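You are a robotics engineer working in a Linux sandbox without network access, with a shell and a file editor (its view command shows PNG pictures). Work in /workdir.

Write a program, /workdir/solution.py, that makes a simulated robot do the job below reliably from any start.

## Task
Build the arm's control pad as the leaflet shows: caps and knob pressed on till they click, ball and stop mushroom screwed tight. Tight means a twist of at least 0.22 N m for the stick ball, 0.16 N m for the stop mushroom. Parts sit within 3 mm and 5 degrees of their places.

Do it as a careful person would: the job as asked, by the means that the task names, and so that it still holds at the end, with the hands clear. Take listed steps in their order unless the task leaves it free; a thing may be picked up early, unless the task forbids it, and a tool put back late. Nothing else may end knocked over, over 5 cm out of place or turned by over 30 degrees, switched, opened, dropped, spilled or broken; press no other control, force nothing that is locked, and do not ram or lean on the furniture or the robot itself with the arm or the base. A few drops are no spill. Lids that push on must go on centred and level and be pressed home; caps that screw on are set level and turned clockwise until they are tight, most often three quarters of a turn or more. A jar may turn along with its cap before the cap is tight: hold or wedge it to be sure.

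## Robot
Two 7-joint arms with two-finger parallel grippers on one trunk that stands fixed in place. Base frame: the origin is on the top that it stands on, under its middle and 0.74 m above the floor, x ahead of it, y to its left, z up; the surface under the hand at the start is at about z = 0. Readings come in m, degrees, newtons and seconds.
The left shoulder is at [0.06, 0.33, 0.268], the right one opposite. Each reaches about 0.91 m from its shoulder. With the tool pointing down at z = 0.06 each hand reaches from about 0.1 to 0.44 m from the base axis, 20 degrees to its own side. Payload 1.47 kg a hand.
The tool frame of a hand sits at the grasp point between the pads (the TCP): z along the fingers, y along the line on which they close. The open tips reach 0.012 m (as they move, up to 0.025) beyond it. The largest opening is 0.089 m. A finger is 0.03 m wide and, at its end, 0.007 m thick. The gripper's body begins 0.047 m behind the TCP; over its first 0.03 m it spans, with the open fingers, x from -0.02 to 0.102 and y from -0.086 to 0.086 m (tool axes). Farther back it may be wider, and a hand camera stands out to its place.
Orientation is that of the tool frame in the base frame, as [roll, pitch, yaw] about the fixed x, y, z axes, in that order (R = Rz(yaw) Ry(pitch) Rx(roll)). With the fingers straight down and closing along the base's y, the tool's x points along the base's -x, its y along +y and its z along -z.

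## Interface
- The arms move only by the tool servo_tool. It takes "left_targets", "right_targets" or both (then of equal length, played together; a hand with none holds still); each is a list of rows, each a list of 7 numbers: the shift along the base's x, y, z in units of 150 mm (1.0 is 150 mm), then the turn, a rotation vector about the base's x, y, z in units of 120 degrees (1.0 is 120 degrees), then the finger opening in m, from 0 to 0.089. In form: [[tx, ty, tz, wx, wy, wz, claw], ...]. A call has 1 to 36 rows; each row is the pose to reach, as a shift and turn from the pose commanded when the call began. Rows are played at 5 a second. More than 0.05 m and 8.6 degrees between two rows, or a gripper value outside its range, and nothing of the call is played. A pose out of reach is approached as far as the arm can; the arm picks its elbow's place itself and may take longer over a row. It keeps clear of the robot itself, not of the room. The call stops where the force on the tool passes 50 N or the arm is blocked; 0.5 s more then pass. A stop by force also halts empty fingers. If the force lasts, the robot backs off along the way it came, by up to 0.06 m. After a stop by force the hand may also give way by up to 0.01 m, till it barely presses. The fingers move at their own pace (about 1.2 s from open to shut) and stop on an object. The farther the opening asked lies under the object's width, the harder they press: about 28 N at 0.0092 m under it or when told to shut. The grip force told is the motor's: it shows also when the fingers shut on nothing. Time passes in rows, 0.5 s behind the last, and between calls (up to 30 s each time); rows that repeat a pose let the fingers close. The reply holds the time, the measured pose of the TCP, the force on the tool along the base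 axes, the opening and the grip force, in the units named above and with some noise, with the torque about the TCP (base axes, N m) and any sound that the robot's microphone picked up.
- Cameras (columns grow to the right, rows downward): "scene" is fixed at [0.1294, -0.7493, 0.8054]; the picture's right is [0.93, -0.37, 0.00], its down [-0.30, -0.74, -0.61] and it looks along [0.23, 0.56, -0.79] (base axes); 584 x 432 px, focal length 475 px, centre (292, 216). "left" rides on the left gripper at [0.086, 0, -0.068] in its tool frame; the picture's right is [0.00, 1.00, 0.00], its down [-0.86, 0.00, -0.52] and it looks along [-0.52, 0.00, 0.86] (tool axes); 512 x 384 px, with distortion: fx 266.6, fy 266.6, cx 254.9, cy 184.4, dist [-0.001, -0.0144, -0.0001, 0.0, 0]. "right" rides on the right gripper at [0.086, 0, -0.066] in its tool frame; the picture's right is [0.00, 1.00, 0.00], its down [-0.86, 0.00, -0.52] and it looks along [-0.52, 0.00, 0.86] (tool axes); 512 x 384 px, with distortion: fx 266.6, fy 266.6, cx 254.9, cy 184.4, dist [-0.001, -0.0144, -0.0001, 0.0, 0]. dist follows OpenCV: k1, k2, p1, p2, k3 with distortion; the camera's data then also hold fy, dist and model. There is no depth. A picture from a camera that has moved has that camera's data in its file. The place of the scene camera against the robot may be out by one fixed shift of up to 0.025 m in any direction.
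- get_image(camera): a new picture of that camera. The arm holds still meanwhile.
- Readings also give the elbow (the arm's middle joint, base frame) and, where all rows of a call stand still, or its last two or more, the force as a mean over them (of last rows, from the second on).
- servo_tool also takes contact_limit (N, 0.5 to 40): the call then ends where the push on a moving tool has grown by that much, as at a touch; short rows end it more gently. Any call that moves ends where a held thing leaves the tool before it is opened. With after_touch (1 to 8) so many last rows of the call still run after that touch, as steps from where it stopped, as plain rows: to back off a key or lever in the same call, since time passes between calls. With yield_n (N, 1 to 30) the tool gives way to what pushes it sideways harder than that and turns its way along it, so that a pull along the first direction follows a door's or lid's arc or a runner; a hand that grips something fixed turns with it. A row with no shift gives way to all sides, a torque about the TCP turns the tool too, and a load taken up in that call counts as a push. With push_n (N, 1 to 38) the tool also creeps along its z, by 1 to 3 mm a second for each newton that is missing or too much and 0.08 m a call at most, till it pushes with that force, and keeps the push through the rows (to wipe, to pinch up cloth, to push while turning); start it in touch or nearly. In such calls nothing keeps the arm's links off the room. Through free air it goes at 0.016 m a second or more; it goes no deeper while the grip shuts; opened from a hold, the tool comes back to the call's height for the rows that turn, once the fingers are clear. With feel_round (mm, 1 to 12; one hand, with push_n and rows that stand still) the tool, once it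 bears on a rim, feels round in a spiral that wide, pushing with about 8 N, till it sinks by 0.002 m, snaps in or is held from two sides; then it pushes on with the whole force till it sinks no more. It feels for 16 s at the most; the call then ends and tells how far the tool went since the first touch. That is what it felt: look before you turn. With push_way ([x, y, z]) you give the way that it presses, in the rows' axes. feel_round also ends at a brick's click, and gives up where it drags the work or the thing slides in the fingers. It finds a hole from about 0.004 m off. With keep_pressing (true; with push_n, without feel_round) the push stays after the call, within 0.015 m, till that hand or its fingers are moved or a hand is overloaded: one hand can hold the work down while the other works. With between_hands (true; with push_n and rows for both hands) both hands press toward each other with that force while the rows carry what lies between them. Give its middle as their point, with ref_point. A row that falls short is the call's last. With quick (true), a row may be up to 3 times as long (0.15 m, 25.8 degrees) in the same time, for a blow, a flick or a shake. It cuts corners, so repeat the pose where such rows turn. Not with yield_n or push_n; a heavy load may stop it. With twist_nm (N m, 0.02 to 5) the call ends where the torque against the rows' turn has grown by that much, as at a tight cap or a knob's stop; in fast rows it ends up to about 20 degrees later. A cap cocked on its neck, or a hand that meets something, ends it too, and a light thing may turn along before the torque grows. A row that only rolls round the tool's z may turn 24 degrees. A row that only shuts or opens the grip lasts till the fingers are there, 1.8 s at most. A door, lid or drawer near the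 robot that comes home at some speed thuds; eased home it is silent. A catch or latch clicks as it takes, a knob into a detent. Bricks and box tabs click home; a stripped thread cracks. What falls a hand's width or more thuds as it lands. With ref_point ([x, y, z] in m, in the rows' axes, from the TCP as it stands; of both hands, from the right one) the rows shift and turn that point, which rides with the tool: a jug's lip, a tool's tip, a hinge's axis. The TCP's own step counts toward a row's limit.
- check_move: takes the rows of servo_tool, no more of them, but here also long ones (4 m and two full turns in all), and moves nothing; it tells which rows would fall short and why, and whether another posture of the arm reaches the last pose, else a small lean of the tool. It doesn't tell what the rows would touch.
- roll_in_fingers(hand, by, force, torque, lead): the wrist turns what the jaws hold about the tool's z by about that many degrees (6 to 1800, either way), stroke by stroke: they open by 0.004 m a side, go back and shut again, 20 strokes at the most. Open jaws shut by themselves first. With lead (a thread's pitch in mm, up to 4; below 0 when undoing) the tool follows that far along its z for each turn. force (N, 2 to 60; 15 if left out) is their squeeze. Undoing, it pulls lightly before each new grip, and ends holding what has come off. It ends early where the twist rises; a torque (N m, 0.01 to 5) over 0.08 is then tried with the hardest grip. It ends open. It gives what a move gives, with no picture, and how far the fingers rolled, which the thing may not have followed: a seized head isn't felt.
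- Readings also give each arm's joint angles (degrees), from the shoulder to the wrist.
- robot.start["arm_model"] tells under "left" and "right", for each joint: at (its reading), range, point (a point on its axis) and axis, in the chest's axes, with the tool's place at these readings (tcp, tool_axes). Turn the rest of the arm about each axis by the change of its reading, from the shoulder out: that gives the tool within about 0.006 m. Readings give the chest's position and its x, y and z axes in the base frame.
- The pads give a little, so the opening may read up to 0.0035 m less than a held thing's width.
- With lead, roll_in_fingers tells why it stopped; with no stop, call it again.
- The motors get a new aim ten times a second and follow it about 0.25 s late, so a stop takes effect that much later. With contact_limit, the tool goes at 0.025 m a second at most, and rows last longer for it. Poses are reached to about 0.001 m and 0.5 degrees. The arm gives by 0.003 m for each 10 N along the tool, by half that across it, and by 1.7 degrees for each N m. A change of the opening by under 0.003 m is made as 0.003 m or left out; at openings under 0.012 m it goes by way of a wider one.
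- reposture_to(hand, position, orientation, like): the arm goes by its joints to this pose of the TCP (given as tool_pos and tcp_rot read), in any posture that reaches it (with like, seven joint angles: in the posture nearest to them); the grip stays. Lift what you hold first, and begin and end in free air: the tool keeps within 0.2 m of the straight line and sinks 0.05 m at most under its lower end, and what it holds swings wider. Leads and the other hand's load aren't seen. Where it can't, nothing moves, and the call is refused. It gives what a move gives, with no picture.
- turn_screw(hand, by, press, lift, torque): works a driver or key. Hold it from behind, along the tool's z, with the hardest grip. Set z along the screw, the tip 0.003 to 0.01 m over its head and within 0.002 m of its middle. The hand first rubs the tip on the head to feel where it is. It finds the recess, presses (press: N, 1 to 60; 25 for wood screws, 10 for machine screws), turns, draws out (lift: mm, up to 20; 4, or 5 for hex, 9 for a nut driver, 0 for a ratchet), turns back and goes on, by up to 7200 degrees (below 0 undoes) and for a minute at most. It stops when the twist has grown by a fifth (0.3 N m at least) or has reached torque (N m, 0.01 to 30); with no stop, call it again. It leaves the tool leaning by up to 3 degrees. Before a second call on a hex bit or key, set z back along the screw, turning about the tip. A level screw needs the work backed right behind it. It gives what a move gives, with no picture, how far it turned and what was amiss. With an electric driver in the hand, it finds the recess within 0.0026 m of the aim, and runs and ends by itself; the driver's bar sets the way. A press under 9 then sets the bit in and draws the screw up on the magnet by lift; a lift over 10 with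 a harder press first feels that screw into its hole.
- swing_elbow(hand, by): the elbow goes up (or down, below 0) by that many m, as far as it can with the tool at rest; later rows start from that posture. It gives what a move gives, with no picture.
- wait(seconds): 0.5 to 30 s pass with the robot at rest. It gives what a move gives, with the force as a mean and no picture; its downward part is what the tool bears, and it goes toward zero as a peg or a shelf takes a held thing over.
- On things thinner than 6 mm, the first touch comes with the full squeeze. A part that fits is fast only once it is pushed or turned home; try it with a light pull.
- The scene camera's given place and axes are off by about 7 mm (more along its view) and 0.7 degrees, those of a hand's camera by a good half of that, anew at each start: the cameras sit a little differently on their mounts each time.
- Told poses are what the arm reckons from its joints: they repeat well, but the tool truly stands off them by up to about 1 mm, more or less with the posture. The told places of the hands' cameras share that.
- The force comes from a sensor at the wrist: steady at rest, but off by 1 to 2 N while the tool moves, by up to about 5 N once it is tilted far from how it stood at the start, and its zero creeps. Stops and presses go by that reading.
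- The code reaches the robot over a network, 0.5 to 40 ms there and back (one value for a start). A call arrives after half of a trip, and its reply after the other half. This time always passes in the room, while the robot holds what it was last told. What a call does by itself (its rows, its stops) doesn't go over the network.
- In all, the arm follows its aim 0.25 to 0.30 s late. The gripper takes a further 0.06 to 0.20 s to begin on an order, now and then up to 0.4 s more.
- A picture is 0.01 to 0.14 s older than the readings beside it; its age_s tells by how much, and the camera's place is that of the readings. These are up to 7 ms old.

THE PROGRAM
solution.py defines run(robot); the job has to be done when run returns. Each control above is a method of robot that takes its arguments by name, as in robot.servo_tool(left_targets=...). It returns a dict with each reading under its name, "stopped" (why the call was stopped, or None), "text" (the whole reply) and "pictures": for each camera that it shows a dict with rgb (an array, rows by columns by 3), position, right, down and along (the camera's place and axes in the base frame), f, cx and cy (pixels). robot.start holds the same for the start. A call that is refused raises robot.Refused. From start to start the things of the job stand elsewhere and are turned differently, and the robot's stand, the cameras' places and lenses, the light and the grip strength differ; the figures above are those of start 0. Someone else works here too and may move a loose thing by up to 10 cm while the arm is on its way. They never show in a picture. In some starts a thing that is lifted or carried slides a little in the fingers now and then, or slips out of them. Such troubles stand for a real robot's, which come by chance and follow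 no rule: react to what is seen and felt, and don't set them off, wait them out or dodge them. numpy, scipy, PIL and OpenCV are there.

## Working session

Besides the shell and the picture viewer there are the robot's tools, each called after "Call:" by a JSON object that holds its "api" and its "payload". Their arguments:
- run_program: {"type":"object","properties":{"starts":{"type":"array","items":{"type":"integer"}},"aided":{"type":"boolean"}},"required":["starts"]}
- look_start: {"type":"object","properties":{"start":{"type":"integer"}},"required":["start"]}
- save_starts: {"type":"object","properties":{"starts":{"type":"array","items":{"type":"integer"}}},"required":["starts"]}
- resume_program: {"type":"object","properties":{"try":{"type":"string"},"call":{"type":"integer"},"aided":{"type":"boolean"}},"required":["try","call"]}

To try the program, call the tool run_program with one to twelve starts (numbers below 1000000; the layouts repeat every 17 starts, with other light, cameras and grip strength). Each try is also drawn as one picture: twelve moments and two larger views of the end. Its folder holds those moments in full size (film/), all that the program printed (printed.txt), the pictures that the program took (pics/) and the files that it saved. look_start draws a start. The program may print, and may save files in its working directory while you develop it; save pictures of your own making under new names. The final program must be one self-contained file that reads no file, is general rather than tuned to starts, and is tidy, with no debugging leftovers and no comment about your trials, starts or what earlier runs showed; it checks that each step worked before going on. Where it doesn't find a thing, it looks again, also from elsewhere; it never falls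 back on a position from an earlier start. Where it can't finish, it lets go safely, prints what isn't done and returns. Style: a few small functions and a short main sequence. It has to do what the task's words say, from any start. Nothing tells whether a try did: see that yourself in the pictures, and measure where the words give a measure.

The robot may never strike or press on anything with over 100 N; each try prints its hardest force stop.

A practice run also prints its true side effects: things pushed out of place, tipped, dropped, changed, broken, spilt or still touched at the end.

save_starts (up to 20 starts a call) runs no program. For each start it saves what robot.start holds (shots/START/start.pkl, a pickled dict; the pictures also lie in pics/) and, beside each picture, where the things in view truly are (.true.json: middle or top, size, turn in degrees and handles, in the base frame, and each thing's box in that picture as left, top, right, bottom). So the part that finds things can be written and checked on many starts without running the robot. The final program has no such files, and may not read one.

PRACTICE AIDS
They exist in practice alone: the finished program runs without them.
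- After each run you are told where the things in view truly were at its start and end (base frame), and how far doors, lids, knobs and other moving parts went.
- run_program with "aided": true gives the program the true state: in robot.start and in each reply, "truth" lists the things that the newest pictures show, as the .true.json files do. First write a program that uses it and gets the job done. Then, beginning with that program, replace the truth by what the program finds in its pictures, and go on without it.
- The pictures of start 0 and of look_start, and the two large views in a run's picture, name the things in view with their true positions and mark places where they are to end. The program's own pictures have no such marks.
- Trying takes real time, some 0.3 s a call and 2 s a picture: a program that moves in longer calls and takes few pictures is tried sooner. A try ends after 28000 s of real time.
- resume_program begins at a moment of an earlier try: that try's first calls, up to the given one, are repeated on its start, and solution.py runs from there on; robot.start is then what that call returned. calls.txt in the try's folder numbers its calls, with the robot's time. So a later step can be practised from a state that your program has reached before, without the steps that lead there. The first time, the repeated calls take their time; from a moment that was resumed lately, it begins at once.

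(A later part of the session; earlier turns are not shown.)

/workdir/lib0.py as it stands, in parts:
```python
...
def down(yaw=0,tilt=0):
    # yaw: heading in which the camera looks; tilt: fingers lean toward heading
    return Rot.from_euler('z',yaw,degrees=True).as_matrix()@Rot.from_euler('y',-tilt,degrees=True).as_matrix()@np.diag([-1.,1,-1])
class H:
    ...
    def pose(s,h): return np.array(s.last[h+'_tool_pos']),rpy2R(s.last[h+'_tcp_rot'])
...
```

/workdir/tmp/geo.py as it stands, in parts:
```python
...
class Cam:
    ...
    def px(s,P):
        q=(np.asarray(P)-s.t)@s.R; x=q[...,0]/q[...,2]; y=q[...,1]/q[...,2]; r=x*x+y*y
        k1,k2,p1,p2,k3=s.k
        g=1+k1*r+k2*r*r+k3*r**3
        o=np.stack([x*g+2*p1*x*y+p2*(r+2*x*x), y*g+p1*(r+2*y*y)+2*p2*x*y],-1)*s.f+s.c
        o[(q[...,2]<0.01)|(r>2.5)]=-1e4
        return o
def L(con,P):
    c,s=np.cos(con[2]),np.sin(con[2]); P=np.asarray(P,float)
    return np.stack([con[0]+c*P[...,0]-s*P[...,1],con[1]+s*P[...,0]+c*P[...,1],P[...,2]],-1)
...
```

View /workdir/tmp/a.png

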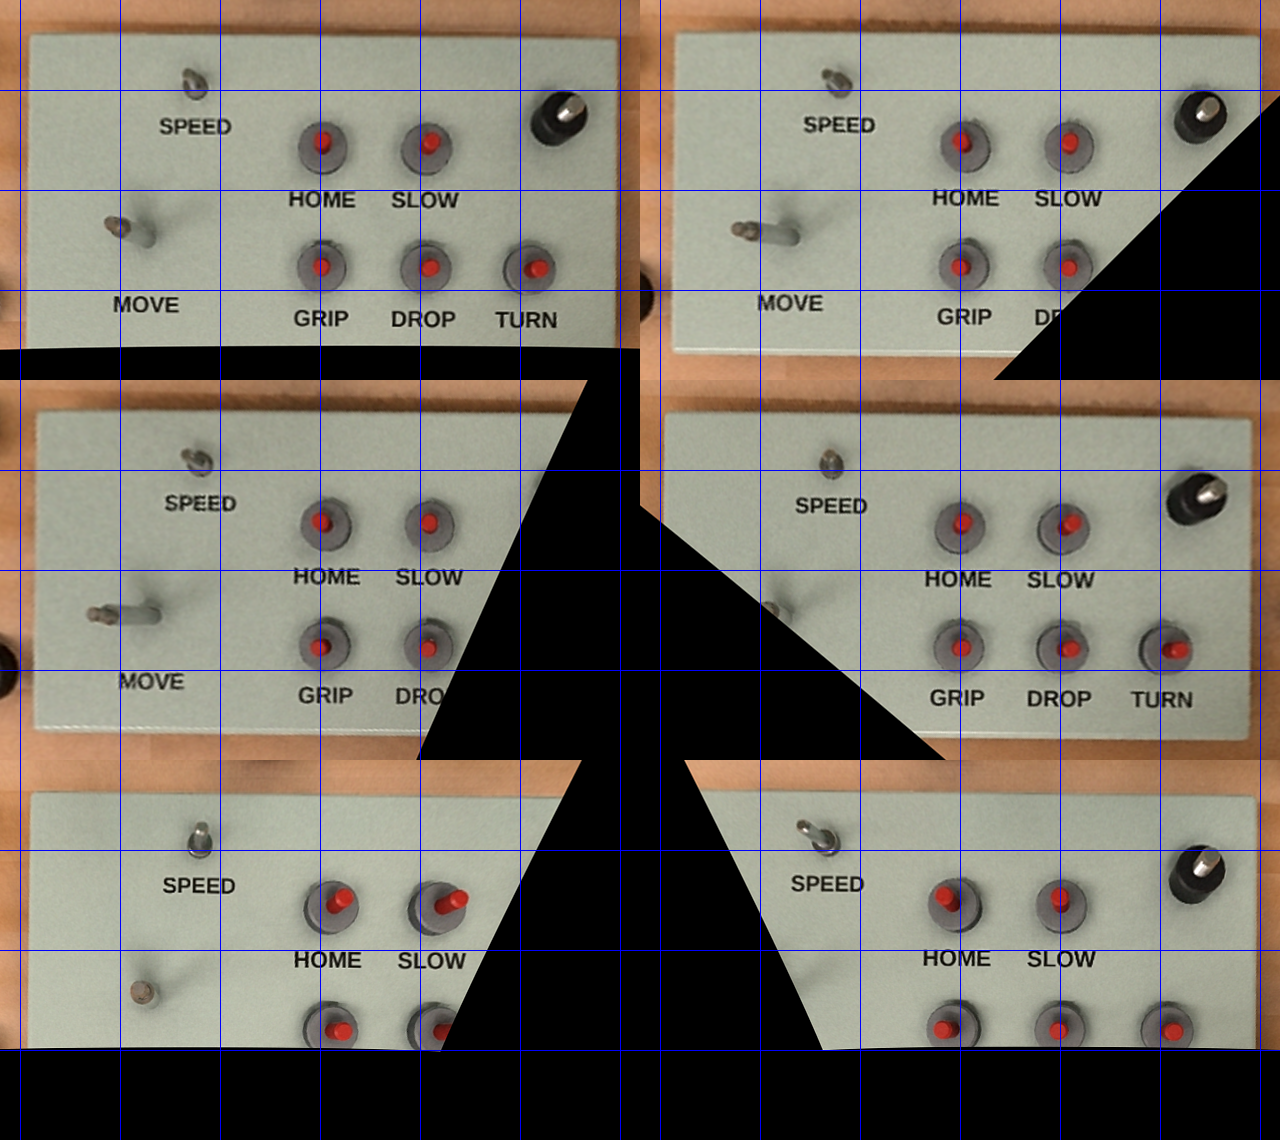

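```bash
cd /workdir; cat > tmp/c1.py <<'E'
import pickle, numpy as np, cv2
from scipy.spatial.transform import Rotation as Rot
ims=[]
for s in range(17):
    d=pickle.load(open(f'shots/{s}/start.pkl','rb'))
    o=f'{s:2d} '
    for h in('left','right'):
        p=d['pictures'][h]; R=Rot.from_euler('xyz',d[h+'_tcp_rot'],degrees=True).as_matrix()
        o+=f"{(R.T@(p['position']-d[h+'_tool_pos'])).round(4)} {(R.T@p['along']).round(3)} f {p['f']} {p['cx']} {p['cy']} {p['dist'][:2]} | "
        if s<10: ims.append(cv2.resize(p['rgb'][180:,:,::-1],None,fx=0.75,fy=0.75,interpolation=cv2.INTER_AREA))
    print(o,d['pictures']['scene']['f'],d['pictures']['scene']['rgb'].shape,d['pictures']['scene'].get('dist'))
cv2.imwrite('tmp/a.png',np.vstack([np.hstack(ims[i:i+4]) for i in range(0,20,4)]))
E
python3 tmp/c1.py
```

```text
 0 [ 0.0869 -0.0006 -0.0682] [-0.518 -0.001  0.856] f 266.6 254.9 184.4 [-0.001  -0.0144] | [ 0.0858 -0.0002 -0.0665] [-0.519 -0.     0.855] f 266.6 254.9 184.4 [-0.001  -0.0144] |  474.7 (432, 584, 3) None
 1 [ 0.0872 -0.0006 -0.0679] [-0.518 -0.001  0.856] f 266.6 254.9 184.4 [-0.001  -0.0144] | [ 0.0863 -0.     -0.0681] [-0.517 -0.002  0.856] f 266.6 254.9 184.4 [-0.001  -0.0144] |  572.4 (432, 584, 3) None
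 2 [ 0.0863  0.0002 -0.0678] [-0.517  0.001  0.856] f 266.6 254.9 184.4 [-0.001  -0.0144] | [ 0.0865  0.0001 -0.0679] [-0.516  0.001  0.856] f 266.6 254.9 184.4 [-0.001  -0.0144] |  463.2 (432, 584, 3) None
 3 [ 0.0861 -0.0001 -0.068 ] [-0.516 -0.001  0.856] f 266.6 254.9 184.4 [-0.001  -0.0144] | [ 0.0866  0.0001 -0.0683] [-0.517 -0.001  0.856] f 266.6 254.9 184.4 [-0.001  -0.0144] |  454.7 (432, 584, 3) None
 4 [ 0.0856  0.0006 -0.0672] [-0.517 -0.     0.856] f 266.6 254.9 184.4 [-0.001  -0.0144] | [ 0.0865  0.0001 -0.0679] [-0.516  0.     0.856] f 266.6 254.9 184.4 [-0.001  -0.0144] |  423.6 (432, 584, 3) None
 5 [ 0.087   0.0003 -0.0678] [-0.516  0.     0.857] f 266.6 254.9 184.4 [-0.001  -0.0144] | [ 0.0866  0.0001 -0.0681] [-0.517  0.002  0.856] f 266.6 254.9 184.4 [-0.001  -0.0144] |  593.5 (432, 584, 3) None
 6 [ 0.0862 -0.0006 -0.068 ] [-0.518  0.002  0.856] f 266.6 254.9 184.4 [-0.001  -0.0144] | [ 0.0867 -0.0001 -0.0681] [-0.518  0.001  0.855] f 266.6 254.9 184.4 [-0.001  -0.0144] |  593.5 (432, 584, 3) None
 7 [ 0.0862  0.0004 -0.068 ] [-0.517  0.001  0.856] f 266.6 254.9 184.4 [-0.001  -0.0144] | [ 0.0866  0.     -0.0681] [-0.517  0.002  0.856] f 266.6 254.9 184.4 [-0.001  -0.0144] |  449.8 (432, 584, 3) None
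 8 [ 0.0863 -0.0009 -0.0681] [-0.518  0.001  0.856] f 266.6 254.9 184.4 [-0.001  -0.0144] | [ 0.0867 -0.0003 -0.068 ] [-0.518  0.     0.855] f 266.6 254.9 184.4 [-0.001  -0.0144] |  230.9 (432, 584, 3) None
 9 [ 0.0861  0.0002 -0.0677] [-0.516 -0.001  0.857] f 266.6 254.9 184.4 [-0.001  -0.0144] | [ 0.0864  0.     -0.068 ] [-0.516 -0.002  0.857] f 266.6 254.9 184.4 [-0.001  -0.0144] |  593.5 (432, 584, 3) None
10 [ 0.0859  0.0001 -0.0679] [-0.518 -0.002  0.855] f 266.6 254.9 184.4 [-0.001  -0.0144] | [ 0.0864 -0.0002 -0.068 ] [-0.518 -0.002  0.856] f 266.6 254.9 184.4 [-0.001  -0.0144] |  224.5 (432, 584, 3) None
11 [ 0.0861  0.0001 -0.0679] [-0.518 -0.001  0.856] f 266.6 254.9 184.4 [-0.001  -0.0144] | [ 0.0864 -0.0001 -0.068 ] [-0.518 -0.001  0.856] f 266.6 254.9 184.4 [-0.001  -0.0144] |  442.5 (432, 584, 3) None
12 [ 0.0868  0.0003 -0.0679] [-0.518 -0.     0.856] f 266.6 254.9 184.4 [-0.001  -0.0144] | [ 0.0865  0.0001 -0.0681] [-0.518  0.     0.856] f 266.6 254.9 184.4 [-0.001  -0.0144] |  593.5 (432, 584, 3) None
13 [ 0.0869 -0.0007 -0.0676] [-0.516 -0.     0.857] f 266.6 254.9 184.4 [-0.001  -0.0144] | [ 0.0864  0.0001 -0.0682] [-0.516 -0.002  0.856] f 266.6 254.9 184.4 [-0.001  -0.0144] |  502.9 (432, 584, 3) None
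14 [ 0.0866  0.0006 -0.068 ] [-0.517 -0.     0.856] f 266.6 254.9 184.4 [-0.001  -0.0144] | [ 0.0866 -0.0003 -0.068 ] [-0.517 -0.001  0.856] f 266.6 254.9 184.4 [-0.001  -0.0144] |  559.3 (432, 584, 3) None
15 [ 0.087  -0.0001 -0.0677] [-0.517 -0.     0.856] f 266.6 254.9 184.4 [-0.001  -0.0144] | [ 0.0869  0.     -0.0681] [-0.517 -0.001  0.856] f 266.6 254.9 184.4 [-0.001  -0.0144] |  251.7 (432, 584, 3) None
16 [ 0.0858  0.0002 -0.0677] [-0.515 -0.     0.857] f 266.6 254.9 184.4 [-0.001  -0.0144] | [ 0.0866  0.0003 -0.0681] [-0.515 -0.     0.857] f 266.6 254.9 184.4 [-0.001  -0.0144] |  447.7 (432, 584, 3) None
```

View /workdir/tmp/a.png

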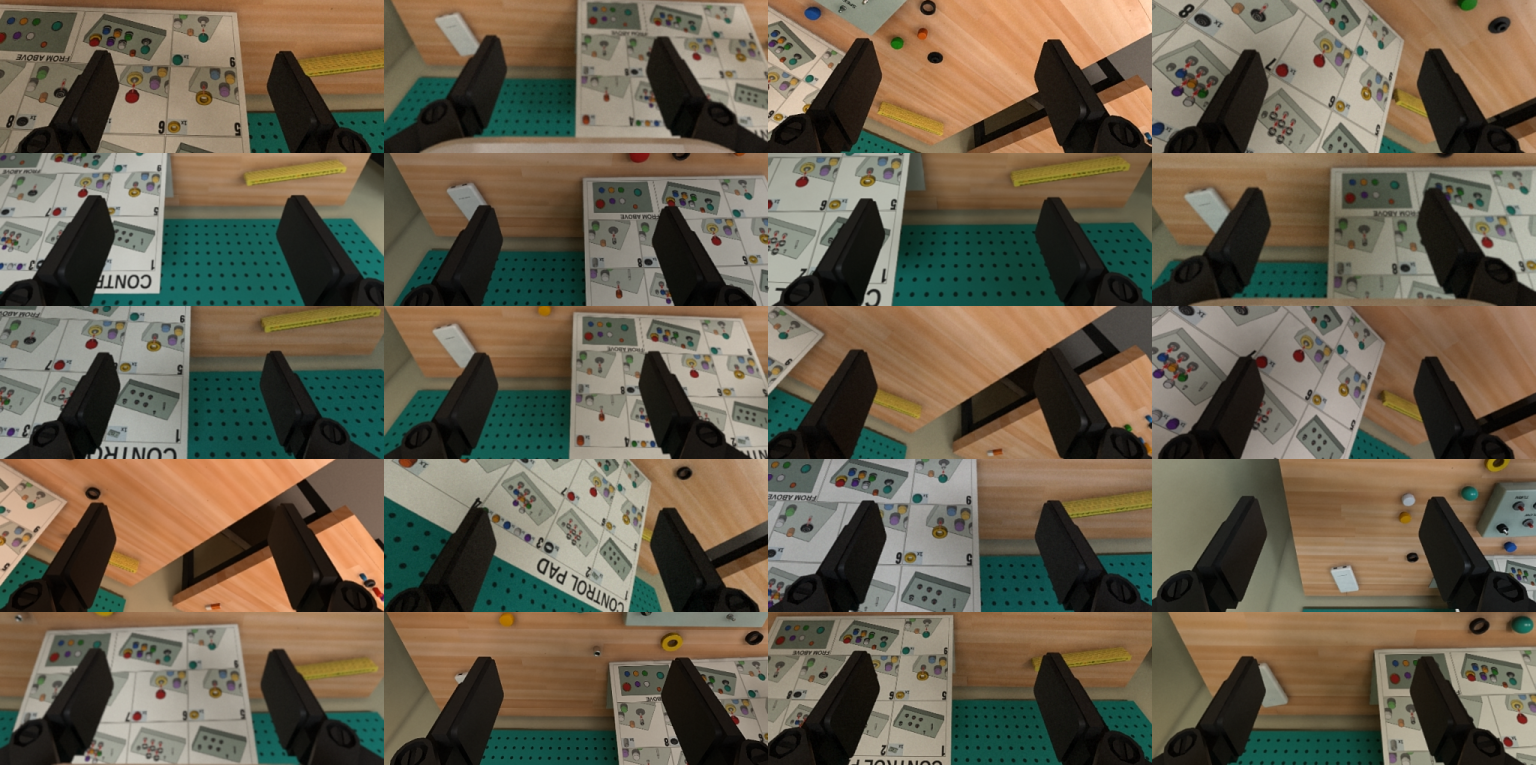

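```bash
cd /workdir; cat > tmp/g2.py <<'E'
import sys; sys.path.insert(0,'tmp')
from geo import *
from scipy.optimize import least_squares
np.set_printoptions(suppress=True,precision=3,linewidth=150)
S=pickle.load(open('runs/004_start1/geo.pkl','rb'))
for p in S[::3]:
    t,R=p['tcp']; print((R.T@(p['position']-t))*1000, R.T@p['along'],R.T@p['right'])
W={'MOVE':(-0.087,-0.057),'SPEED':(-0.062,0.032),'HOME':(0,-0.004),'SLOW':(0.052,-0.004),'GRIP':(0,-0.064),'DROP':(0.052,-0.064),'TURN':(0.104,-0.064)}
B=[(0,.022),(.052,.022),(0,-.038),(.052,-.038),(.104,-.038)]
con=np.array([0.354,0.194,np.radians(-134)]); fix=np.zeros(6); Z=0.03
Wp=np.array(list(W.values())); Bp=np.array([b+(0.041,) for b in B])
def word(cam,con,c,Z):
    res=0.00025
    u,v=np.meshgrid(np.arange(-.026,.026,res),np.arange(.009,-.009,-res))
    P=L(con,np.stack([u+c[0],v+c[1],u*0+Z],-1)); m=cam.px(P).astype(np.float32)
    if m.min()<1 or m[...,0].max()>510 or m[...,1].max()>382: return None
    g=cv2.remap(cam.rgb.astype(np.float32).mean(2),m[...,0],m[...,1],cv2.INTER_LINEAR)
    bg=cv2.morphologyEx(cv2.GaussianBlur(g,(0,0),3),cv2.MORPH_CLOSE,np.ones((25,25)))
    d=np.clip(1-g/bg-0.15,0,1)
    if bg.min()<0.7*np.median(bg): return None
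    w=d*(np.abs(v)<0.007)*(np.abs(u)<0.022)
    return cam.px((P*w[...,None]).sum((0,1))/w.sum())
def stem(cam,P):
    c=cam.px(P); r=int(cam.f[0]*0.012/np.linalg.norm(P-cam.t)*1.3)
    x,y=c.round().astype(int)
    if x<r or y<r or x>511-r or y>383-r: return None
    q=cam.rgb[y-r:y+r+1,x-r:x+r+1].astype(float)
    red=(q[...,0]-q[...,1])/(q[...,0]+q[...,1]+10)
    m=red>0.3
    if m.sum()<10: return None
    yy,xx=np.nonzero(m); return np.array([xx.mean()+x-r,yy.mean()+y-r])
V=[0,1,2,3,4,5,6,7,8,12]
for it in range(4):
    obs=[]
    for i in V:
        cam=Cam(S[i],fix)
        for k in range(7):
            o=word(cam,con,Wp[k],Z)
            if o is not None: obs.append((i,k,o))
        for k in range(5):
            o=stem(cam,L(con,Bp[k]))
            if o is not None: obs.append((i,7+k,o))
    def res(x,full=True):
        fx=x[:6];w=x[6:20].reshape(7,2);z=x[20];b=x[21:31].reshape(5,2);zb=x[31];cn=x[32:35]
        P=L(cn,np.vstack([np.c_[w,np.full(7,z)],np.c_[b,np.full(5,zb)]]))
        cams={i:Cam(S[i],fx) for i in V}
        for c in cams.values(): c.f=c.f*(1+x[35])
        r=np.concatenate([cams[i].px(P[k])-o for i,k,o in obs])
        return np.r_[r,fx[:3]/0.005*0.1,(z-0.03)/0.0001,((b-B)/0.001*0.3).ravel()]
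    x0=np.r_[fix,Wp.ravel(),Z,Bp[:,:2].ravel(),Bp[0,2],con,0]
    s=least_squares(res,x0,loss='soft_l1',f_scale=0.3,x_scale=0.001); x=s.x
    fix=x[:6];Wp=x[6:20].reshape(7,2);Z=x[20];Bp=np.c_[x[21:31].reshape(5,2),np.full(5,x[31])];con=x[32:35]
    r=np.linalg.norm(s.fun[:2*len(obs)].reshape(-1,2),axis=1)
    print(len(obs),np.median(r),np.percentile(r,90),fix[:3]*1000,np.degrees(fix[3:]),con[:2]*1000,np.degrees(con[2]),x[35])
print(Wp*1000,Z,Bp*1000)
for i in V: print(i,np.array([r[j] for j,o in enumerate(obs) if o[0]==i]).round(1))
pickle.dump((fix,con),open('tmp/fix1.pkl','wb'))
E
python3 tmp/g2.py
```

```text
[ 86.156  -0.75  -68.3  ] [-0.519 -0.     0.855] [-0.  1.  0.]
[ 87.333  -0.044 -67.944] [-0.516 -0.002  0.856] [-0.001  1.     0.002]
[ 86.304  -0.552 -67.898] [-0.518 -0.001  0.856] [0.    1.    0.001]
[ 86.983  -0.21  -68.21 ] [-0.517 -0.001  0.856] [-0.001  1.     0.001]
[ 85.904  -0.354 -68.001] [-0.518  0.     0.855] [-0.  1. -0.]
[ 86.743  -0.069 -67.841] [-0.517 -0.002  0.856] [-0.001  1.     0.002]
[ 86.842  -0.382 -68.106] [-0.517 -0.002  0.856] [-0.     1.     0.002]
[ 86.781  -0.47  -67.951] [-0.517 -0.001  0.856] [-0.001  1.     0.001]
[ 86.919  -0.467 -67.848] [-0.517 -0.002  0.856] [-0.001  1.     0.002]
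72 0.2671819082848613 0.509892560309613 [-0.142 -0.801  6.979] [-0.246  0.189 -0.279] [355.519 193.875] -134.0542077342383 0.001026026865198017
71 0.26990177087222356 0.4904807272392372 [-0.123 -0.783  6.848] [-0.237  0.183 -0.275] [355.517 193.88 ] -134.0578703129334 0.0017632512093636577
71 0.269593239438119 0.49276964667393164 [-0.134 -0.799  6.88 ] [-0.242  0.186 -0.275] [355.518 193.876] -134.05761191901397 0.001592293172230002
71 0.2681569836337644 0.4919461907286897 [-0.133 -0.795  6.867] [-0.241  0.186 -0.274] [355.518 193.877] -134.05825792463497 0.001648231730887945
[[-84.642 -54.745]
 [-60.395  32.269]
 [  1.035  -2.975]
 [ 52.221  -3.203]
 [  1.062 -60.783]
 [ 50.326 -60.81 ]
 [102.106 -60.884]] 0.02999993680138597 [[  1.705  20.743  41.168]
 [ 51.699  20.744  41.168]
 [  1.492 -37.244  41.168]
 [ 51.451 -37.477  41.168]
 [101.588 -37.425  41.168]]
0 [0.2 0.3 0.2 0.3 0.3 0.2 0.2 0.3 0.2 0.5 0.6 0.2]
1 [0.4 0.4 0.1 0.  0.1 0.3 0.3 0.2 0.5]
2 [0.5 0.3 0.1 0.3 0.2 0.  0.3 0.2 0.4]
3 [0.4 0.3]
4 [0.5]
5 [0.2 0.  0.3 0.7]
6 [0.2 0.4 0.7 0.1 0.3]
7 [0.2 0.  0.1 0.2 0.4 0.2 0.1 0.3 0.5]
8 [0.2 0.3 0.4 0.2 0.1 0.1 0.4 0.1 0.5]
12 [0.2 0.5 0.3 0.5 0.2 0.3 0.2 0.3 0.  0.1 0.3]
```

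```bash
cd /workdir; cat > tmp/g3.py <<'E'
import sys; sys.path.insert(0,'tmp')
from geo import *
np.set_printoptions(suppress=True,precision=2,linewidth=150)
S=pickle.load(open('runs/004_start1/geo.pkl','rb'))
m=np.array([0.0865,0,-0.068]); a=np.arcsin(0.517)
Rm=np.array([[0,1,0],[-np.cos(a),0,-np.sin(a)],[-np.sin(a),0,np.cos(a)]]).T
for p in S:
    t,R=p['tcp']; c=Cam(p)
    Rt=c.R@Rm.T
    print(t*1000, round(np.degrees(np.arctan2(-R[1,0],-R[0,0]))), 'dpos',(p['position']-t-R@m)*1000,'dpos2',(p['position']-t-Rt@m)*1000,'drot',Rot.from_matrix(Rt@R.T).as_rotvec(degrees=True),p['age_s'])
E
python3 tmp/g3.py
```

```text
[371.5 176.7 218.9] -44 dpos [-0.27 -0.78  0.3 ] dpos2 [-0.21 -0.92  0.48] drot [-0.1  -0.07 -0.02] 0.126
[378.9 193.9 219.1] 1 dpos [-0.3  -0.47  0.05] dpos2 [-0.33 -0.71  0.  ] drot [-0.12  0.03 -0.07] 0.108
[374.8 201.9 219.5] 22 dpos [-0.43 -0.51 -0.1 ] dpos2 [-0.35 -0.6  -0.05] drot [-0.05 -0.06 -0.03] 0.124
[435.7 282.  133.1] 46 dpos [-0.55 -0.63 -0.05] dpos2 [-0.45 -0.79 -0.11] drot [-0.1  -0.04 -0.05] 0.127
[451.4 245.5 122.2] 1 dpos [-0.56 -0.39  0.01] dpos2 [-0.57 -0.51 -0.02] drot [-0.08  0.01 -0.01] 0.098
[437.7 211.5 122.7] -44 dpos [-0.17 -0.58 -0.2 ] dpos2 [-0.22 -0.72 -0.12] drot [-0.08  0.   -0.04] 0.122
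[346.8 116.4 122.2] -44 dpos [-0.25 -0.53 -0.1 ] dpos2 [-0.24 -0.59 -0.04] drot [-0.07  0.01  0.02] 0.107
[361.1 152.  122. ] 1 dpos [-0.69 -0.33 -0.05] dpos2 [-0.66 -0.48 -0.01] drot [-0.07 -0.03 -0.04] 0.112
[357.2 160.6 150.2] 13 dpos [-0.32 -0.14 -0.15] dpos2 [-0.23 -0.28 -0.09] drot [-0.06 -0.06 -0.05] 0.129
[355.8 160.  149.9] 14 dpos [-0.42 -0.32  0.21] dpos2 [-0.39 -0.45  0.2 ] drot [-0.05 -0.01 -0.05] 0.114
[355.8 160.1 150. ] 14 dpos [-0.42 -0.42  0.11] dpos2 [-0.39 -0.55  0.1 ] drot [-0.05 -0.01 -0.05] 0.099
[355.8 160.1 150. ] 14 dpos [-0.42 -0.42  0.11] dpos2 [-0.39 -0.55  0.1 ] drot [-0.05 -0.01 -0.05] 0.118
[357.1 169.  219.7] -84 dpos [-0.29 -0.63  0.  ] dpos2 [-0.27 -0.73  0.12] drot [-0.08 -0.03 -0.01] 0.127
[511.6 372.4  45.7] 0 dpos [-0.28 -0.3  -0.25] dpos2 [-0.22 -0.42 -0.17] drot [-0.09 -0.05 -0.  ] 0.114
[498.  410.2  44.7] 40 dpos [-0.77 -0.7  -0.25] dpos2 [-0.65 -0.83 -0.25] drot [-0.06 -0.05 -0.06] 0.115
[480.5 371.6  78.9] 0 dpos [-0.15 -0.07 -0.25] dpos2 [-0.15 -0.28 -0.25] drot [-0.12 -0.   -0.08] 0.128
[673.1 377.   45.3] 0 dpos [-0.35 -0.45 -0.05] dpos2 [-0.3  -0.61  0.01] drot [-0.05 -0.03 -0.07] 0.124
[658.9 415.6  45.1] 40 dpos [-0.24 -0.1   0.1 ] dpos2 [-0.14 -0.32  0.01] drot [-0.1  -0.01 -0.09] 0.112
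[642.2 378.6  78.6] 0 dpos [-0.35 -0.38 -0.05] dpos2 [-0.36 -0.52 -0.06] drot [-0.08  0.01 -0.05] 0.125
[211.2   7.1  64.8] -90 dpos [-0.45 -0.44  0.  ] dpos2 [-0.48 -0.5   0.08] drot [-0.05  0.02 -0.  ] 0.104
[210.1  48.5 109.7] -90 dpos [-0.4  -0.62 -0.38] dpos2 [-0.43 -0.68 -0.2 ] drot [-0.1  -0.02 -0.02] 0.099
[612.6 288.5  49.5] 0 dpos [-0.28 -0.47 -0.05] dpos2 [-0.28 -0.61 -0.05] drot [-0.04  0.   -0.07] 0.118
[598.1 327.2 149.4] 39 dpos [-0.52 -0.35  0.  ] dpos2 [-0.45 -0.46 -0.03] drot [-0.09 -0.05 -0.01] 0.108
[581.3 288.8  82.7] 0 dpos [-0.57 -0.46 -0.27] dpos2 [-0.57 -0.45 -0.29] drot [-0.06  0.01  0.02] 0.122
[584.1 354.1  49. ] 0 dpos [-0.42 -0.47 -0.15] dpos2 [-0.38 -0.71 -0.1 ] drot [-0.11 -0.03 -0.07] 0.112
[569.9 392.1  48.8] 40 dpos [-0.58 -0.48 -0.1 ] dpos2 [-0.56 -0.5  -0.09] drot [-0.02 -0.02  0.01] 0.125
[553.3 353.9  82.6] 0 dpos [-0.58 -0.62 -0.1 ] dpos2 [-0.57 -0.76 -0.06] drot [-0.03 -0.02 -0.07] 0.104
```

```bash
cd /workdir; cat >> lib0.py <<'E'
BASE={'left':np.array([0.06,0.33]),'right':np.array([0.06,-0.33])}
def polar(h,p,R):
    d=np.array(p[:2])-BASE[h]; az=np.degrees(np.arctan2(d[1],d[0]))
    head=np.degrees(np.arctan2(-R[1,0],-R[0,0]))
    return np.array([np.hypot(*d),az,p[2],(head-az)%360])
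def unpolar(h,q):
    a=np.radians(q[1]); return np.r_[BASE[h]+q[0]*np.array([np.cos(a),np.sin(a)]),q[2]],down(q[1]+q[3])
def prow(a,h,p,R,gap):
    p0,R0=a.pose(h)
    return list((np.array(p)-p0)/.15)+list(Rot.from_matrix(R@R0.T).as_rotvec(degrees=True)/120)+[gap]
def pgo(a,h,q):
    q0=polar(h,*a.pose(h)); q=np.array(q,float); d=q-q0
    n=int(np.ceil(max(abs(d[1]+d[3])/8,np.linalg.norm([d[0],d[2],np.radians(d[1])*max(q[0],q0[0])])/0.045,1)))
    P=[unpolar(h,q0+d*k/n) for k in range(1,n+1)]
    for i in range(0,n,18):
        a.last=a.r.servo_tool(**{h+'_targets':[prow(a,h,p,R,a.gap[h]) for p,R in P[i:i+18]]})
E
cat lib0.py > solution.py; cat >> solution.py <<'E'
def run(robot):
    a=H(robot)
    pgo(a,'left',[0.33,60,0.4,180]); print(a.last['text'])
    h='right'
    pgo(a,h,[0.33,0,0.25,180]); print(a.last['text'])
    for rel in (180,135,90,45):
        pgo(a,h,[0.33,0,0.25,rel]); print(a.last['text'])
        for gap in (0.089,0.045):
          for z in (0.2,0.015):
            rs=np.arange(0.33,0.07,-0.01)
            rows=[prow(a,h,*unpolar(h,[r,0,z,rel]),gap) for r in rs]
            print('rel',rel,'gap',gap,'z',z,robot.check_move(right_targets=rows)['text'])
    pgo(a,h,[0.33,0,0.25,180])
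    r=robot.check_move(right_targets=rows); print(r)
    for r in (0.3,0.25,0.2,0.15,0.12):
        pgo(a,h,[r,0,0.15,180]); print(polar(h,*a.pose(h)),a.last['right_joint angles'],a.last['stopped']); print(a.last['text'][-300:])
        robot.get_image(camera='scene')
E
```

```text
(no output)
```

Call:
{"api": "run_program", "payload": {"starts": [3]}}

```text
start 3: the program ran to its end; ended at 29 s after 36 calls; force stops 0; side effects: none; picture: runs/005_start3/film.png
truly, at the start (base frame, m): pad console middle [0.356, -0.3, 0.04], turned -90.0 degrees; button ring middle [0.42, -0.484, 0.006], turned -52.0 degrees; button ring middle [0.5, -0.289, 0.006], turned -138.0 degrees; button ring middle [0.369, -0.104, 0.006], turned -122.0 degrees; button ring middle [0.476, -0.129, 0.006], turned -88.0 degrees; button ring middle [0.445, 0.007, 0.006], turned -85.0 degrees; dust disc middle [0.341, 0.148, 0.006], turned -129.0 degrees; stick sleeve middle [0.246, -0.032, 0.011], turned 9.0 degrees; button cap middle [0.162, -0.194, 0.01], turned 61.0 degrees; button cap middle [0.093, -0.253, 0.01], turned 69.0 degrees; button cap middle [0.309, -0.057, 0.01], turned 148.0 degrees; button cap middle [0.384, -0.58, 0.01], turned -152.0 degrees; button cap middle [0.579, 0.012, 0.01], turned -65.0 degrees; stick ball middle [0.235, -0.499, 0.016], turned 21.0 degrees; stop mushroom middle [0.177, -0.267, 0.014], turned -163.0 degrees; speed knob middle [0.443, -0.07, 0.01], turned -71.0 degrees
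truly, at the end (base frame, m): pad console middle [0.356, -0.3, 0.04], turned -90.0 degrees; button ring middle [0.42, -0.484, 0.006], turned -52.0 degrees; button ring middle [0.5, -0.289, 0.006], turned -138.0 degrees; button ring middle [0.369, -0.104, 0.006], turned -122.0 degrees; button ring middle [0.476, -0.129, 0.006], turned -88.0 degrees; button ring middle [0.445, 0.007, 0.006], turned -85.0 degrees; dust disc middle [0.341, 0.148, 0.006], turned -129.0 degrees; stick sleeve middle [0.246, -0.032, 0.011], turned 9.0 degrees; button cap middle [0.162, -0.194, 0.01], turned 61.0 degrees; button cap middle [0.093, -0.253, 0.01], turned 69.0 degrees; button cap middle [0.309, -0.057, 0.01], turned 148.0 degrees; button cap middle [0.384, -0.58, 0.01], turned -152.0 degrees; button cap middle [0.579, 0.012, 0.01], turned -65.0 degrees; stick ball middle [0.235, -0.499, 0.016], turned 21.0 degrees; stop mushroom middle [0.177, -0.267, 0.014], turned -163.0 degrees; speed knob middle [0.443, -0.07, 0.01], turned -71.0 degrees
es the last pose from here; it does with the tool turned by [0.0, 30.0, 0.0] degrees about the base axes)', 'right hand would fall short': 'row 17, 18, 19, 20, 21, 22, 23, 24, 25, 26 (row 17: joint 4 at its end (1 is at the shoulder); short by 0.01 m and 0.0 degrees; no clear posture reaches the last pose from here; it does with the tool turned by [0.0, 30.0, 0.0] degrees about the base axes)', 'pictures': {}}
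[ 3.00600416e-01 -9.53022732e-02  1.49300000e-01  1.79995302e+02] [-19.0, -29.3, 19.0, 156.6, 11.7, 51.9, -9.4] None
8
right_finger_force: 0.0
right_joint angles: [-19.0, -29.3, 19.0, 156.6, 11.7, 51.9, -9.4]
right_elbow: [-0.0289, -0.2811, 0.548]
right joints allow a turn about the tool's z of: [230.0, -230.0]
chest position: [0.0001, -0.0001, 0.268]
chest axes: [[1.0, 0.0, 0.0], [0.0, 1.0, 0.0], [0.0, 0.0, 1.0]]
[2.49400321e-01 9.18937135e-02 1.49700000e-01 1.79808106e+02] [-15.8, -43.0, 16.6, 165.0, 13.4, 57.3, -10.7] None

right_finger_force: 0.1
right_joint angles: [-15.8, -43.0, 16.6, 165.0, 13.4, 57.3, -10.7]
right_elbow: [-0.093, -0.2712, 0.5171]
right joints allow a turn about the tool's z of: [210.0, -240.0]
chest position: [0.0001, -0.0001, 0.268]
chest axes: [[1.0, 0.0, 0.0], [0.0, 1.0, 0.0], [0.0, 0.0, 1.0]]
[ 2.00000025e-01 -2.86478874e-02  1.50400000e-01  1.79928648e+02] [-14.0, -59.3, 14.9, 171.9, 13.9, 67.0, -11.7] None
inger_force: 0.1
right_joint angles: [-14.0, -59.3, 14.9, 171.9, 13.9, 67.0, -11.7]
right_elbow: [-0.1561, -0.2617, 0.4613]
right joints allow a turn about the tool's z of: [160.0, -240.0]
chest position: [0.0001, -0.0001, 0.268]
chest axes: [[1.0, -0.0001, 0.0], [0.0001, 1.0, 0.0], [0.0, 0.0, 1.0]]
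[ 1.50700033e-01 -3.80197552e-02  1.50500000e-01  1.80338020e+02] [-11.6, -78.8, 11.8, 177.6, 11.8, 81.4, -11.5] None
8
right_finger_force: 0.1
right_joint angles: [-11.6, -78.8, 11.8, 177.6, 11.8, 81.4, -11.5]
right_elbow: [-0.2099, -0.2632, 0.375]
right joints allow a turn about the tool's z of: [110.0, -80.0]
chest position: [0.0001, -0.0001, 0.268]
chest axes: [[1.0, 0.0, 0.0], [0.0, 1.0, 0.0], [0.0, 0.0, 1.0]]
[1.23200649e-01 1.86024605e-01 1.50200000e-01 1.79713975e+02] [-10.6, -92.7, 10.2, 180.3, 10.2, 92.2, -10.5] None
 out of reach, approached as far as the arm can: row 1 (row 1: the arm would meet the robot's body; short by 0.004 m and 0.0 degrees)
right joints allow a turn about the tool's z of: [0.0, -10.0]
chest position: [0.0001, -0.0001, 0.268]
chest axes: [[1.0, 0.0, 0.0], [0.0, 1.0, 0.0], [0.0, 0.0, 1.0]]
```

```bash
cd /workdir; grep -v -E "^(left_|chest|right_(wrist|ft|fing)|time)" runs/005_start3/printed.txt | cut -c1-700
```

```text
right_tool_pos: [0.4052, -0.4776, 0.258]
right_tcp_rot: [-180.0, 0.0, -180.0]
right_joint angles: [-66.8, -25.0, 37.7, 130.8, 16.0, 70.2, 142.7]
right_elbow: [0.056, -0.2381, 0.551]
left joints allow a turn about the tool's z of: [250.0, -180.0]
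right_tool_pos: [0.3897, -0.3298, 0.2507]
right_tcp_rot: [179.7, 0.0, 0.0]
right_joint angles: [-20.6, -30.0, 17.8, 139.7, 9.0, 69.3, -8.4]
right_elbow: [-0.0311, -0.279, 0.5471]
right joints allow a turn about the tool's z of: [250.0, -250.0]
right_tool_pos: [0.39, -0.3299, 0.2499]
right_tcp_rot: [-179.8, 0.2, -0.1]
right_joint angles: [-20.7, -29.7, 17.5, 139.6, 9.3, 69.4, -8.6]
right_elbow: [-0.029, -0.2789, 0.547]
right joints allow a turn about the tool's z of: [250.0, -250.0]
rel 180 gap 0.089 z 0.2 right hand would fall short: row 23, 24, 25, 26 (row 23: the arm would meet the robot's body; short by 0.013 m and 0.0 degrees; no clear posture reaches the last pose from here; it does with the tool turned by [0.0, 30.0, 0.0] degrees about the base axes)
rel 180 gap 0.089 z 0.015 right hand would fall short: row 17, 18, 19, 20, 21, 22, 23, 24, 25, 26 (row 17: joint 4 at its end (1 is at the shoulder); short by 0.01 m and 0.0 degrees; no clear posture reaches the last pose from here; it does with the tool turned by [0.0, 30.0, 0.0] degrees about the base axes)
rel 180 gap 0.045 z 0.2 right hand would fall short: row 23, 24, 25, 26 (row 23: the arm would meet the robot's body; short by 0.013 m and 0.0 degrees; no clear posture reaches the last pose from here; it does with the tool turned by [0.0, 30.0, 0.0] degrees about the base axes)
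rel 180 gap 0.045 z 0.015 right hand would fall short: row 17, 18, 19, 20, 21, 22, 23, 24, 25, 26 (row 17: joint 4 at its end (1 is at the shoulder); short by 0.01 m and 0.0 degrees; no clear posture reaches the last pose from here; it does with the tool turned by [0.0, 30.0, 0.0] degrees about the base axes)
right_tool_pos: [0.3902, -0.3306, 0.2496]
right_tcp_rot: [179.9, 0.1, -45.0]
right_joint angles: [-30.7, -31.6, 25.8, 139.4, 14.0, 70.3, 31.9]
right_elbow: [-0.026, -0.2529, 0.5419]
right joints allow a turn about the tool's z of: [200.0, -290.0]
rel 135 gap 0.089 z 0.2 right hand would fall short: row 22, 23, 24, 25, 26 (row 22: the arm would meet the robot's body; short by 0.008 m and 0.0 degrees; no clear posture reaches the last pose from here)
rel 135 gap 0.089 z 0.015 right hand would fall short: row 17, 18, 19, 20, 21, 22, 23, 24, 25, 26 (row 17: joint 4 at its end (1 is at the shoulder); short by 0.009 m and 0.0 degrees; no clear posture reaches the last pose from here)
rel 135 gap 0.045 z 0.2 right hand would fall short: row 22, 23, 24, 25, 26 (row 22: the arm would meet the robot's body; short by 0.008 m and 0.0 degrees; no clear posture reaches the last pose from here)
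rel 135 gap 0.045 z 0.015 right hand would fall short: row 17, 18, 19, 20, 21, 22, 23, 24, 25, 26 (row 17: joint 4 at its end (1 is at the shoulder); short by 0.009 m and 0.0 degrees; no clear posture reaches the last pose from here)
right_tool_pos: [0.3901, -0.3292, 0.2504]
right_tcp_rot: [179.9, 0.0, -90.2]
right_joint angles: [-39.5, -34.5, 33.0, 139.1, 18.9, 71.9, 72.7]
right_elbow: [-0.0221, -0.2249, 0.534]
right joints allow a turn about the tool's z of: [160.0, -340.0]
rel 90 gap 0.089 z 0.2 right hand would fall short: row 18, 19, 20, 21, 22, 23, 24, 25, 26 (row 18: the arm would meet the robot's body; short by 0.004 m and 0.0 degrees; no clear posture reaches the last pose from here)
rel 90 gap 0.089 z 0.015 right hand would fall short: row 16, 17, 18, 19, 20, 21, 22, 23, 24, 25, 26 (row 16: the arm would meet the robot's body; short by 0.008 m and 0.0 degrees; no clear posture reaches the last pose from here)
rel 90 gap 0.045 z 0.2 right hand would fall short: row 18, 19, 20, 21, 22, 23, 24, 25, 26 (row 18: the arm would meet the robot's body; short by 0.004 m and 0.0 degrees; no clear posture reaches the last pose from here)
rel 90 gap 0.045 z 0.015 right hand would fall short: row 16, 17, 18, 19, 20, 21, 22, 23, 24, 25, 26 (row 16: the arm would meet the robot's body; short by 0.008 m and 0.0 degrees; no clear posture reaches the last pose from here)
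right_tool_pos: [0.39, -0.3302, 0.2501]
right_tcp_rot: [-180.0, -0.2, -134.9]
right_joint angles: [-50.3, -39.1, 40.8, 138.5, 25.2, 74.6, 111.3]
right_elbow: [-0.0119, -0.19, 0.52]
right joints allow a turn about the tool's z of: [110.0, -360.0]
rel 45 gap 0.089 z 0.2 right hand would fall short: row 22, 23, 24, 25, 26 (row 22: the arm would meet the robot's body; short by 0.01 m and 0.0 degrees; no clear posture reaches the last pose from here)
rel 45 gap 0.089 z 0.015 right hand would fall short: row 15, 16, 17, 18, 19, 20, 21, 22, 23, 24, 25, 26 (row 15: the arm would meet the robot's body; short by 0.008 m and 0.0 degrees; no clear posture reaches the last pose from here)
rel 45 gap 0.045 z 0.2 right hand would fall short: row 22, 23, 24, 25, 26 (row 22: the arm would meet the robot's body; short by 0.01 m and 0.0 degrees; no clear posture reaches the last pose from here)
rel 45 gap 0.045 z 0.015 right hand would fall short: row 15, 16, 17, 18, 19, 20, 21, 22, 23, 24, 25, 26 (row 15: the arm would meet the robot's body; short by 0.008 m and 0.0 degrees; no clear posture reaches the last pose from here)
{'stopped': None, 'text': 'right hand would fall short: row 17, 18, 19, 20, 21, 22, 23, 24, 25, 26 (row 17: joint 4 at its end (1 is at the shoulder); short by 0.01 m and 0.0 degrees; no clear posture reaches the last pose from here; it does with the tool turned by [0.0, 30.0, 0.0] degrees about the base axes)', 'right hand would fall short': 'row 17, 18, 19, 20, 21, 22, 23, 24, 25, 26 (row 17: joint 4 at its end (1 is at the shoulder); short by 0.01 m and 0.0 degrees; no clear posture reaches the last pose from here; it does with the tool turned by [0.0, 30.0, 0.0] degrees about the base axes)', 'pictures': {}}
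[ 3.00600416e-01 -9.53022732e-02  1.49300000e-01  1.79995302e+02] [-19.0, -29.3, 19.0, 156.6, 11.7, 51.9, -9.4] None
8
right_joint angles: [-19.0, -29.3, 19.0, 156.6, 11.7, 51.9, -9.4]
right_elbow: [-0.0289, -0.2811, 0.548]
right joints allow a turn about the tool's z of: [230.0, -230.0]
[2.49400321e-01 9.18937135e-02 1.49700000e-01 1.79808106e+02] [-15.8, -43.0, 16.6, 165.0, 13.4, 57.3, -10.7] None

right_joint angles: [-15.8, -43.0, 16.6, 165.0, 13.4, 57.3, -10.7]
right_elbow: [-0.093, -0.2712, 0.5171]
right joints allow a turn about the tool's z of: [210.0, -240.0]
[ 2.00000025e-01 -2.86478874e-02  1.50400000e-01  1.79928648e+02] [-14.0, -59.3, 14.9, 171.9, 13.9, 67.0, -11.7] None
inger_force: 0.1
right_joint angles: [-14.0, -59.3, 14.9, 171.9, 13.9, 67.0, -11.7]
right_elbow: [-0.1561, -0.2617, 0.4613]
right joints allow a turn about the tool's z of: [160.0, -240.0]
[ 1.50700033e-01 -3.80197552e-02  1.50500000e-01  1.80338020e+02] [-11.6, -78.8, 11.8, 177.6, 11.8, 81.4, -11.5] None
8
right_joint angles: [-11.6, -78.8, 11.8, 177.6, 11.8, 81.4, -11.5]
right_elbow: [-0.2099, -0.2632, 0.375]
right joints allow a turn about the tool's z of: [110.0, -80.0]
[1.23200649e-01 1.86024605e-01 1.50200000e-01 1.79713975e+02] [-10.6, -92.7, 10.2, 180.3, 10.2, 92.2, -10.5] None
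 out of reach, approached as far as the arm can: row 1 (row 1: the arm would meet the robot's body; short by 0.004 m and 0.0 degrees)
right joints allow a turn about the tool's z of: [0.0, -10.0]
```

```bash
cd /workdir; cat > tmp/hard.py <<'E'
import pickle, numpy as np, cv2, json
for s in range(17):
    T={}
    for c in('scene','left','right'):
        for o in json.load(open(f'shots/{s}/pics/000_{c}.true.json'))['things']: T[tuple(o['centre'])]=o
    con=[o for o in T.values() if 'console' in o['name']][0]
    main='L' if con['centre'][1]>0 else 'R'
    out=[]
    for o in T.values():
        p=np.array(o['centre'][:2]); l=np.linalg.norm(p-[.06,.33]); r=np.linalg.norm(p-[.06,-.33]); m=np.linalg.norm(p)
        rm=l if main=='L' else r
        if rm<0.195 or m<0.16 or min(l,r)<0.2 or rm>0.62: out.append(f"{o['name'].split()[-1]}{tuple(p.tolist())} L{l:.3f} R{r:.3f} P{m:.3f}")
    print(s,main,len(T)); print('\n'.join('     '+o for o in out))
E
python3 tmp/hard.py
```

```text
0 R 16
     ring(0.171, -0.308) L0.648 R0.113 P0.352
     cap(0.17, -0.468) L0.806 R0.176 P0.498
     cap(0.227, -0.259) L0.612 R0.181 P0.344
1 L 16
     ring(0.065, 0.078) L0.252 R0.408 P0.102
     ring(0.226, 0.271) L0.176 R0.624 P0.353
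     collar(0.093, -0.087) L0.418 R0.245 P0.127
     cap(0.17, -0.165) L0.507 R0.198 P0.237
     cap(0.084, 0.162) L0.170 R0.493 P0.182
     cap(0.176, 0.362) L0.120 R0.702 P0.403
     mushroom(0.11, 0.01) L0.324 R0.344 P0.110
2 R 16
     sleeve(0.199, -0.239) L0.586 R0.166 P0.311
     cap(0.089, -0.049) L0.380 R0.282 P0.102
     cap(0.196, -0.372) L0.715 R0.142 P0.420
     ball(0.217, -0.315) L0.664 R0.158 P0.383
3 R 16
     cap(0.162, -0.194) L0.534 R0.170 P0.253
     cap(0.093, -0.253) L0.584 R0.084 P0.270
     cap(0.579, 0.012) L0.609 R0.622 P0.579
     mushroom(0.177, -0.267) L0.608 R0.133 P0.320
4 R 16
     ring(0.187, -0.252) L0.596 R0.149 P0.314
     ring(0.118, -0.082) L0.416 R0.255 P0.144
5 L 16
     ring(0.173, 0.303) L0.116 R0.643 P0.349
     ring(-0.088, 0.108) L0.267 R0.462 P0.139
     collar(0.097, 0.166) L0.168 R0.497 P0.192
     cap(0.24, 0.276) L0.188 R0.632 P0.366
     cap(0.185, 0.204) L0.177 R0.548 P0.275
     cap(0.125, 0.032) L0.305 R0.368 P0.129
6 L 16
     cap(0.174, -0.189) L0.531 R0.181 P0.257
     cap(0.209, 0.207) L0.193 R0.557 P0.294
     ball(0.113, 0.022) L0.313 R0.356 P0.115
     mushroom(0.039, -0.146) L0.476 R0.185 P0.151
7 R 16
     ring(0.173, -0.216) L0.558 R0.161 P0.277
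     sleeve(0.076, -0.494) L0.824 R0.165 P0.500
     collar(0.206, -0.394) L0.739 R0.159 P0.445
8 R 16
     ring(0.444, 0.158) L0.421 R0.621 P0.471
     disc(0.145, 0.038) L0.304 R0.378 P0.150
     cap(0.101, -0.1) L0.432 R0.234 P0.142
     cap(0.083, 0.052) L0.279 R0.383 P0.098
     cap(0.198, -0.38) L0.723 R0.147 P0.428
9 R 16
     ring(0.184, -0.288) L0.630 R0.131 P0.342
     ring(0.181, -0.199) L0.543 R0.178 P0.269
     cap(0.149, -0.041) L0.382 R0.302 P0.155
     mushroom(0.211, -0.448) L0.793 R0.192 P0.495
10 R 16
     disc(0.06, -0.091) L0.421 R0.239 P0.109
     cap(0.145, -0.283) L0.619 R0.097 P0.318
     cap(0.174, -0.196) L0.538 R0.176 P0.262
     knob(0.556, 0.114) L0.541 R0.666 P0.568
11 R 16
     collar(0.127, -0.411) L0.744 R0.105 P0.430
12 L 16
     ring(0.709, 0.24) L0.655 R0.864 P0.749
     cap(0.091, 0.104) L0.228 R0.435 P0.138
     cap(0.212, 0.362) L0.155 R0.708 P0.420
     mushroom(0.167, 0.281) L0.118 R0.620 P0.327
13 L 16
     ring(0.221, 0.38) L0.169 R0.728 P0.440
     cap(0.11, -0.022) L0.356 R0.312 P0.112
14 L 16
     ring(0.171, -0.175) L0.517 R0.191 P0.245
     ring(0.249, 0.284) L0.195 R0.642 P0.378
     cap(0.19, 0.179) L0.199 R0.525 P0.261
     cap(0.12, -0.025) L0.360 R0.311 P0.123
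     cap(0.084, -0.111) L0.442 R0.220 P0.139
     ball(0.084, -0.216) L0.547 R0.116 P0.232
     mushroom(0.013, 0.199) L0.139 R0.531 P0.199
15 R 16
     collar(0.228, -0.289) L0.641 R0.173 P0.368
     cap(0.1, -0.136) L0.468 R0.198 P0.169
     cap(0.143, -0.066) L0.405 R0.277 P0.157
     ball(0.211, -0.213) L0.564 R0.191 P0.300
16 R 16
     ring(0.097, -0.054) L0.386 R0.278 P0.111
     ring(0.167, -0.269) L0.608 R0.123 P0.317
     cap(0.058, 0.077) L0.253 R0.407 P0.096
     mushroom(0.046, -0.173) L0.503 R0.158 P0.179
     knob(0.133, 0.062) L0.278 R0.399 P0.147
```

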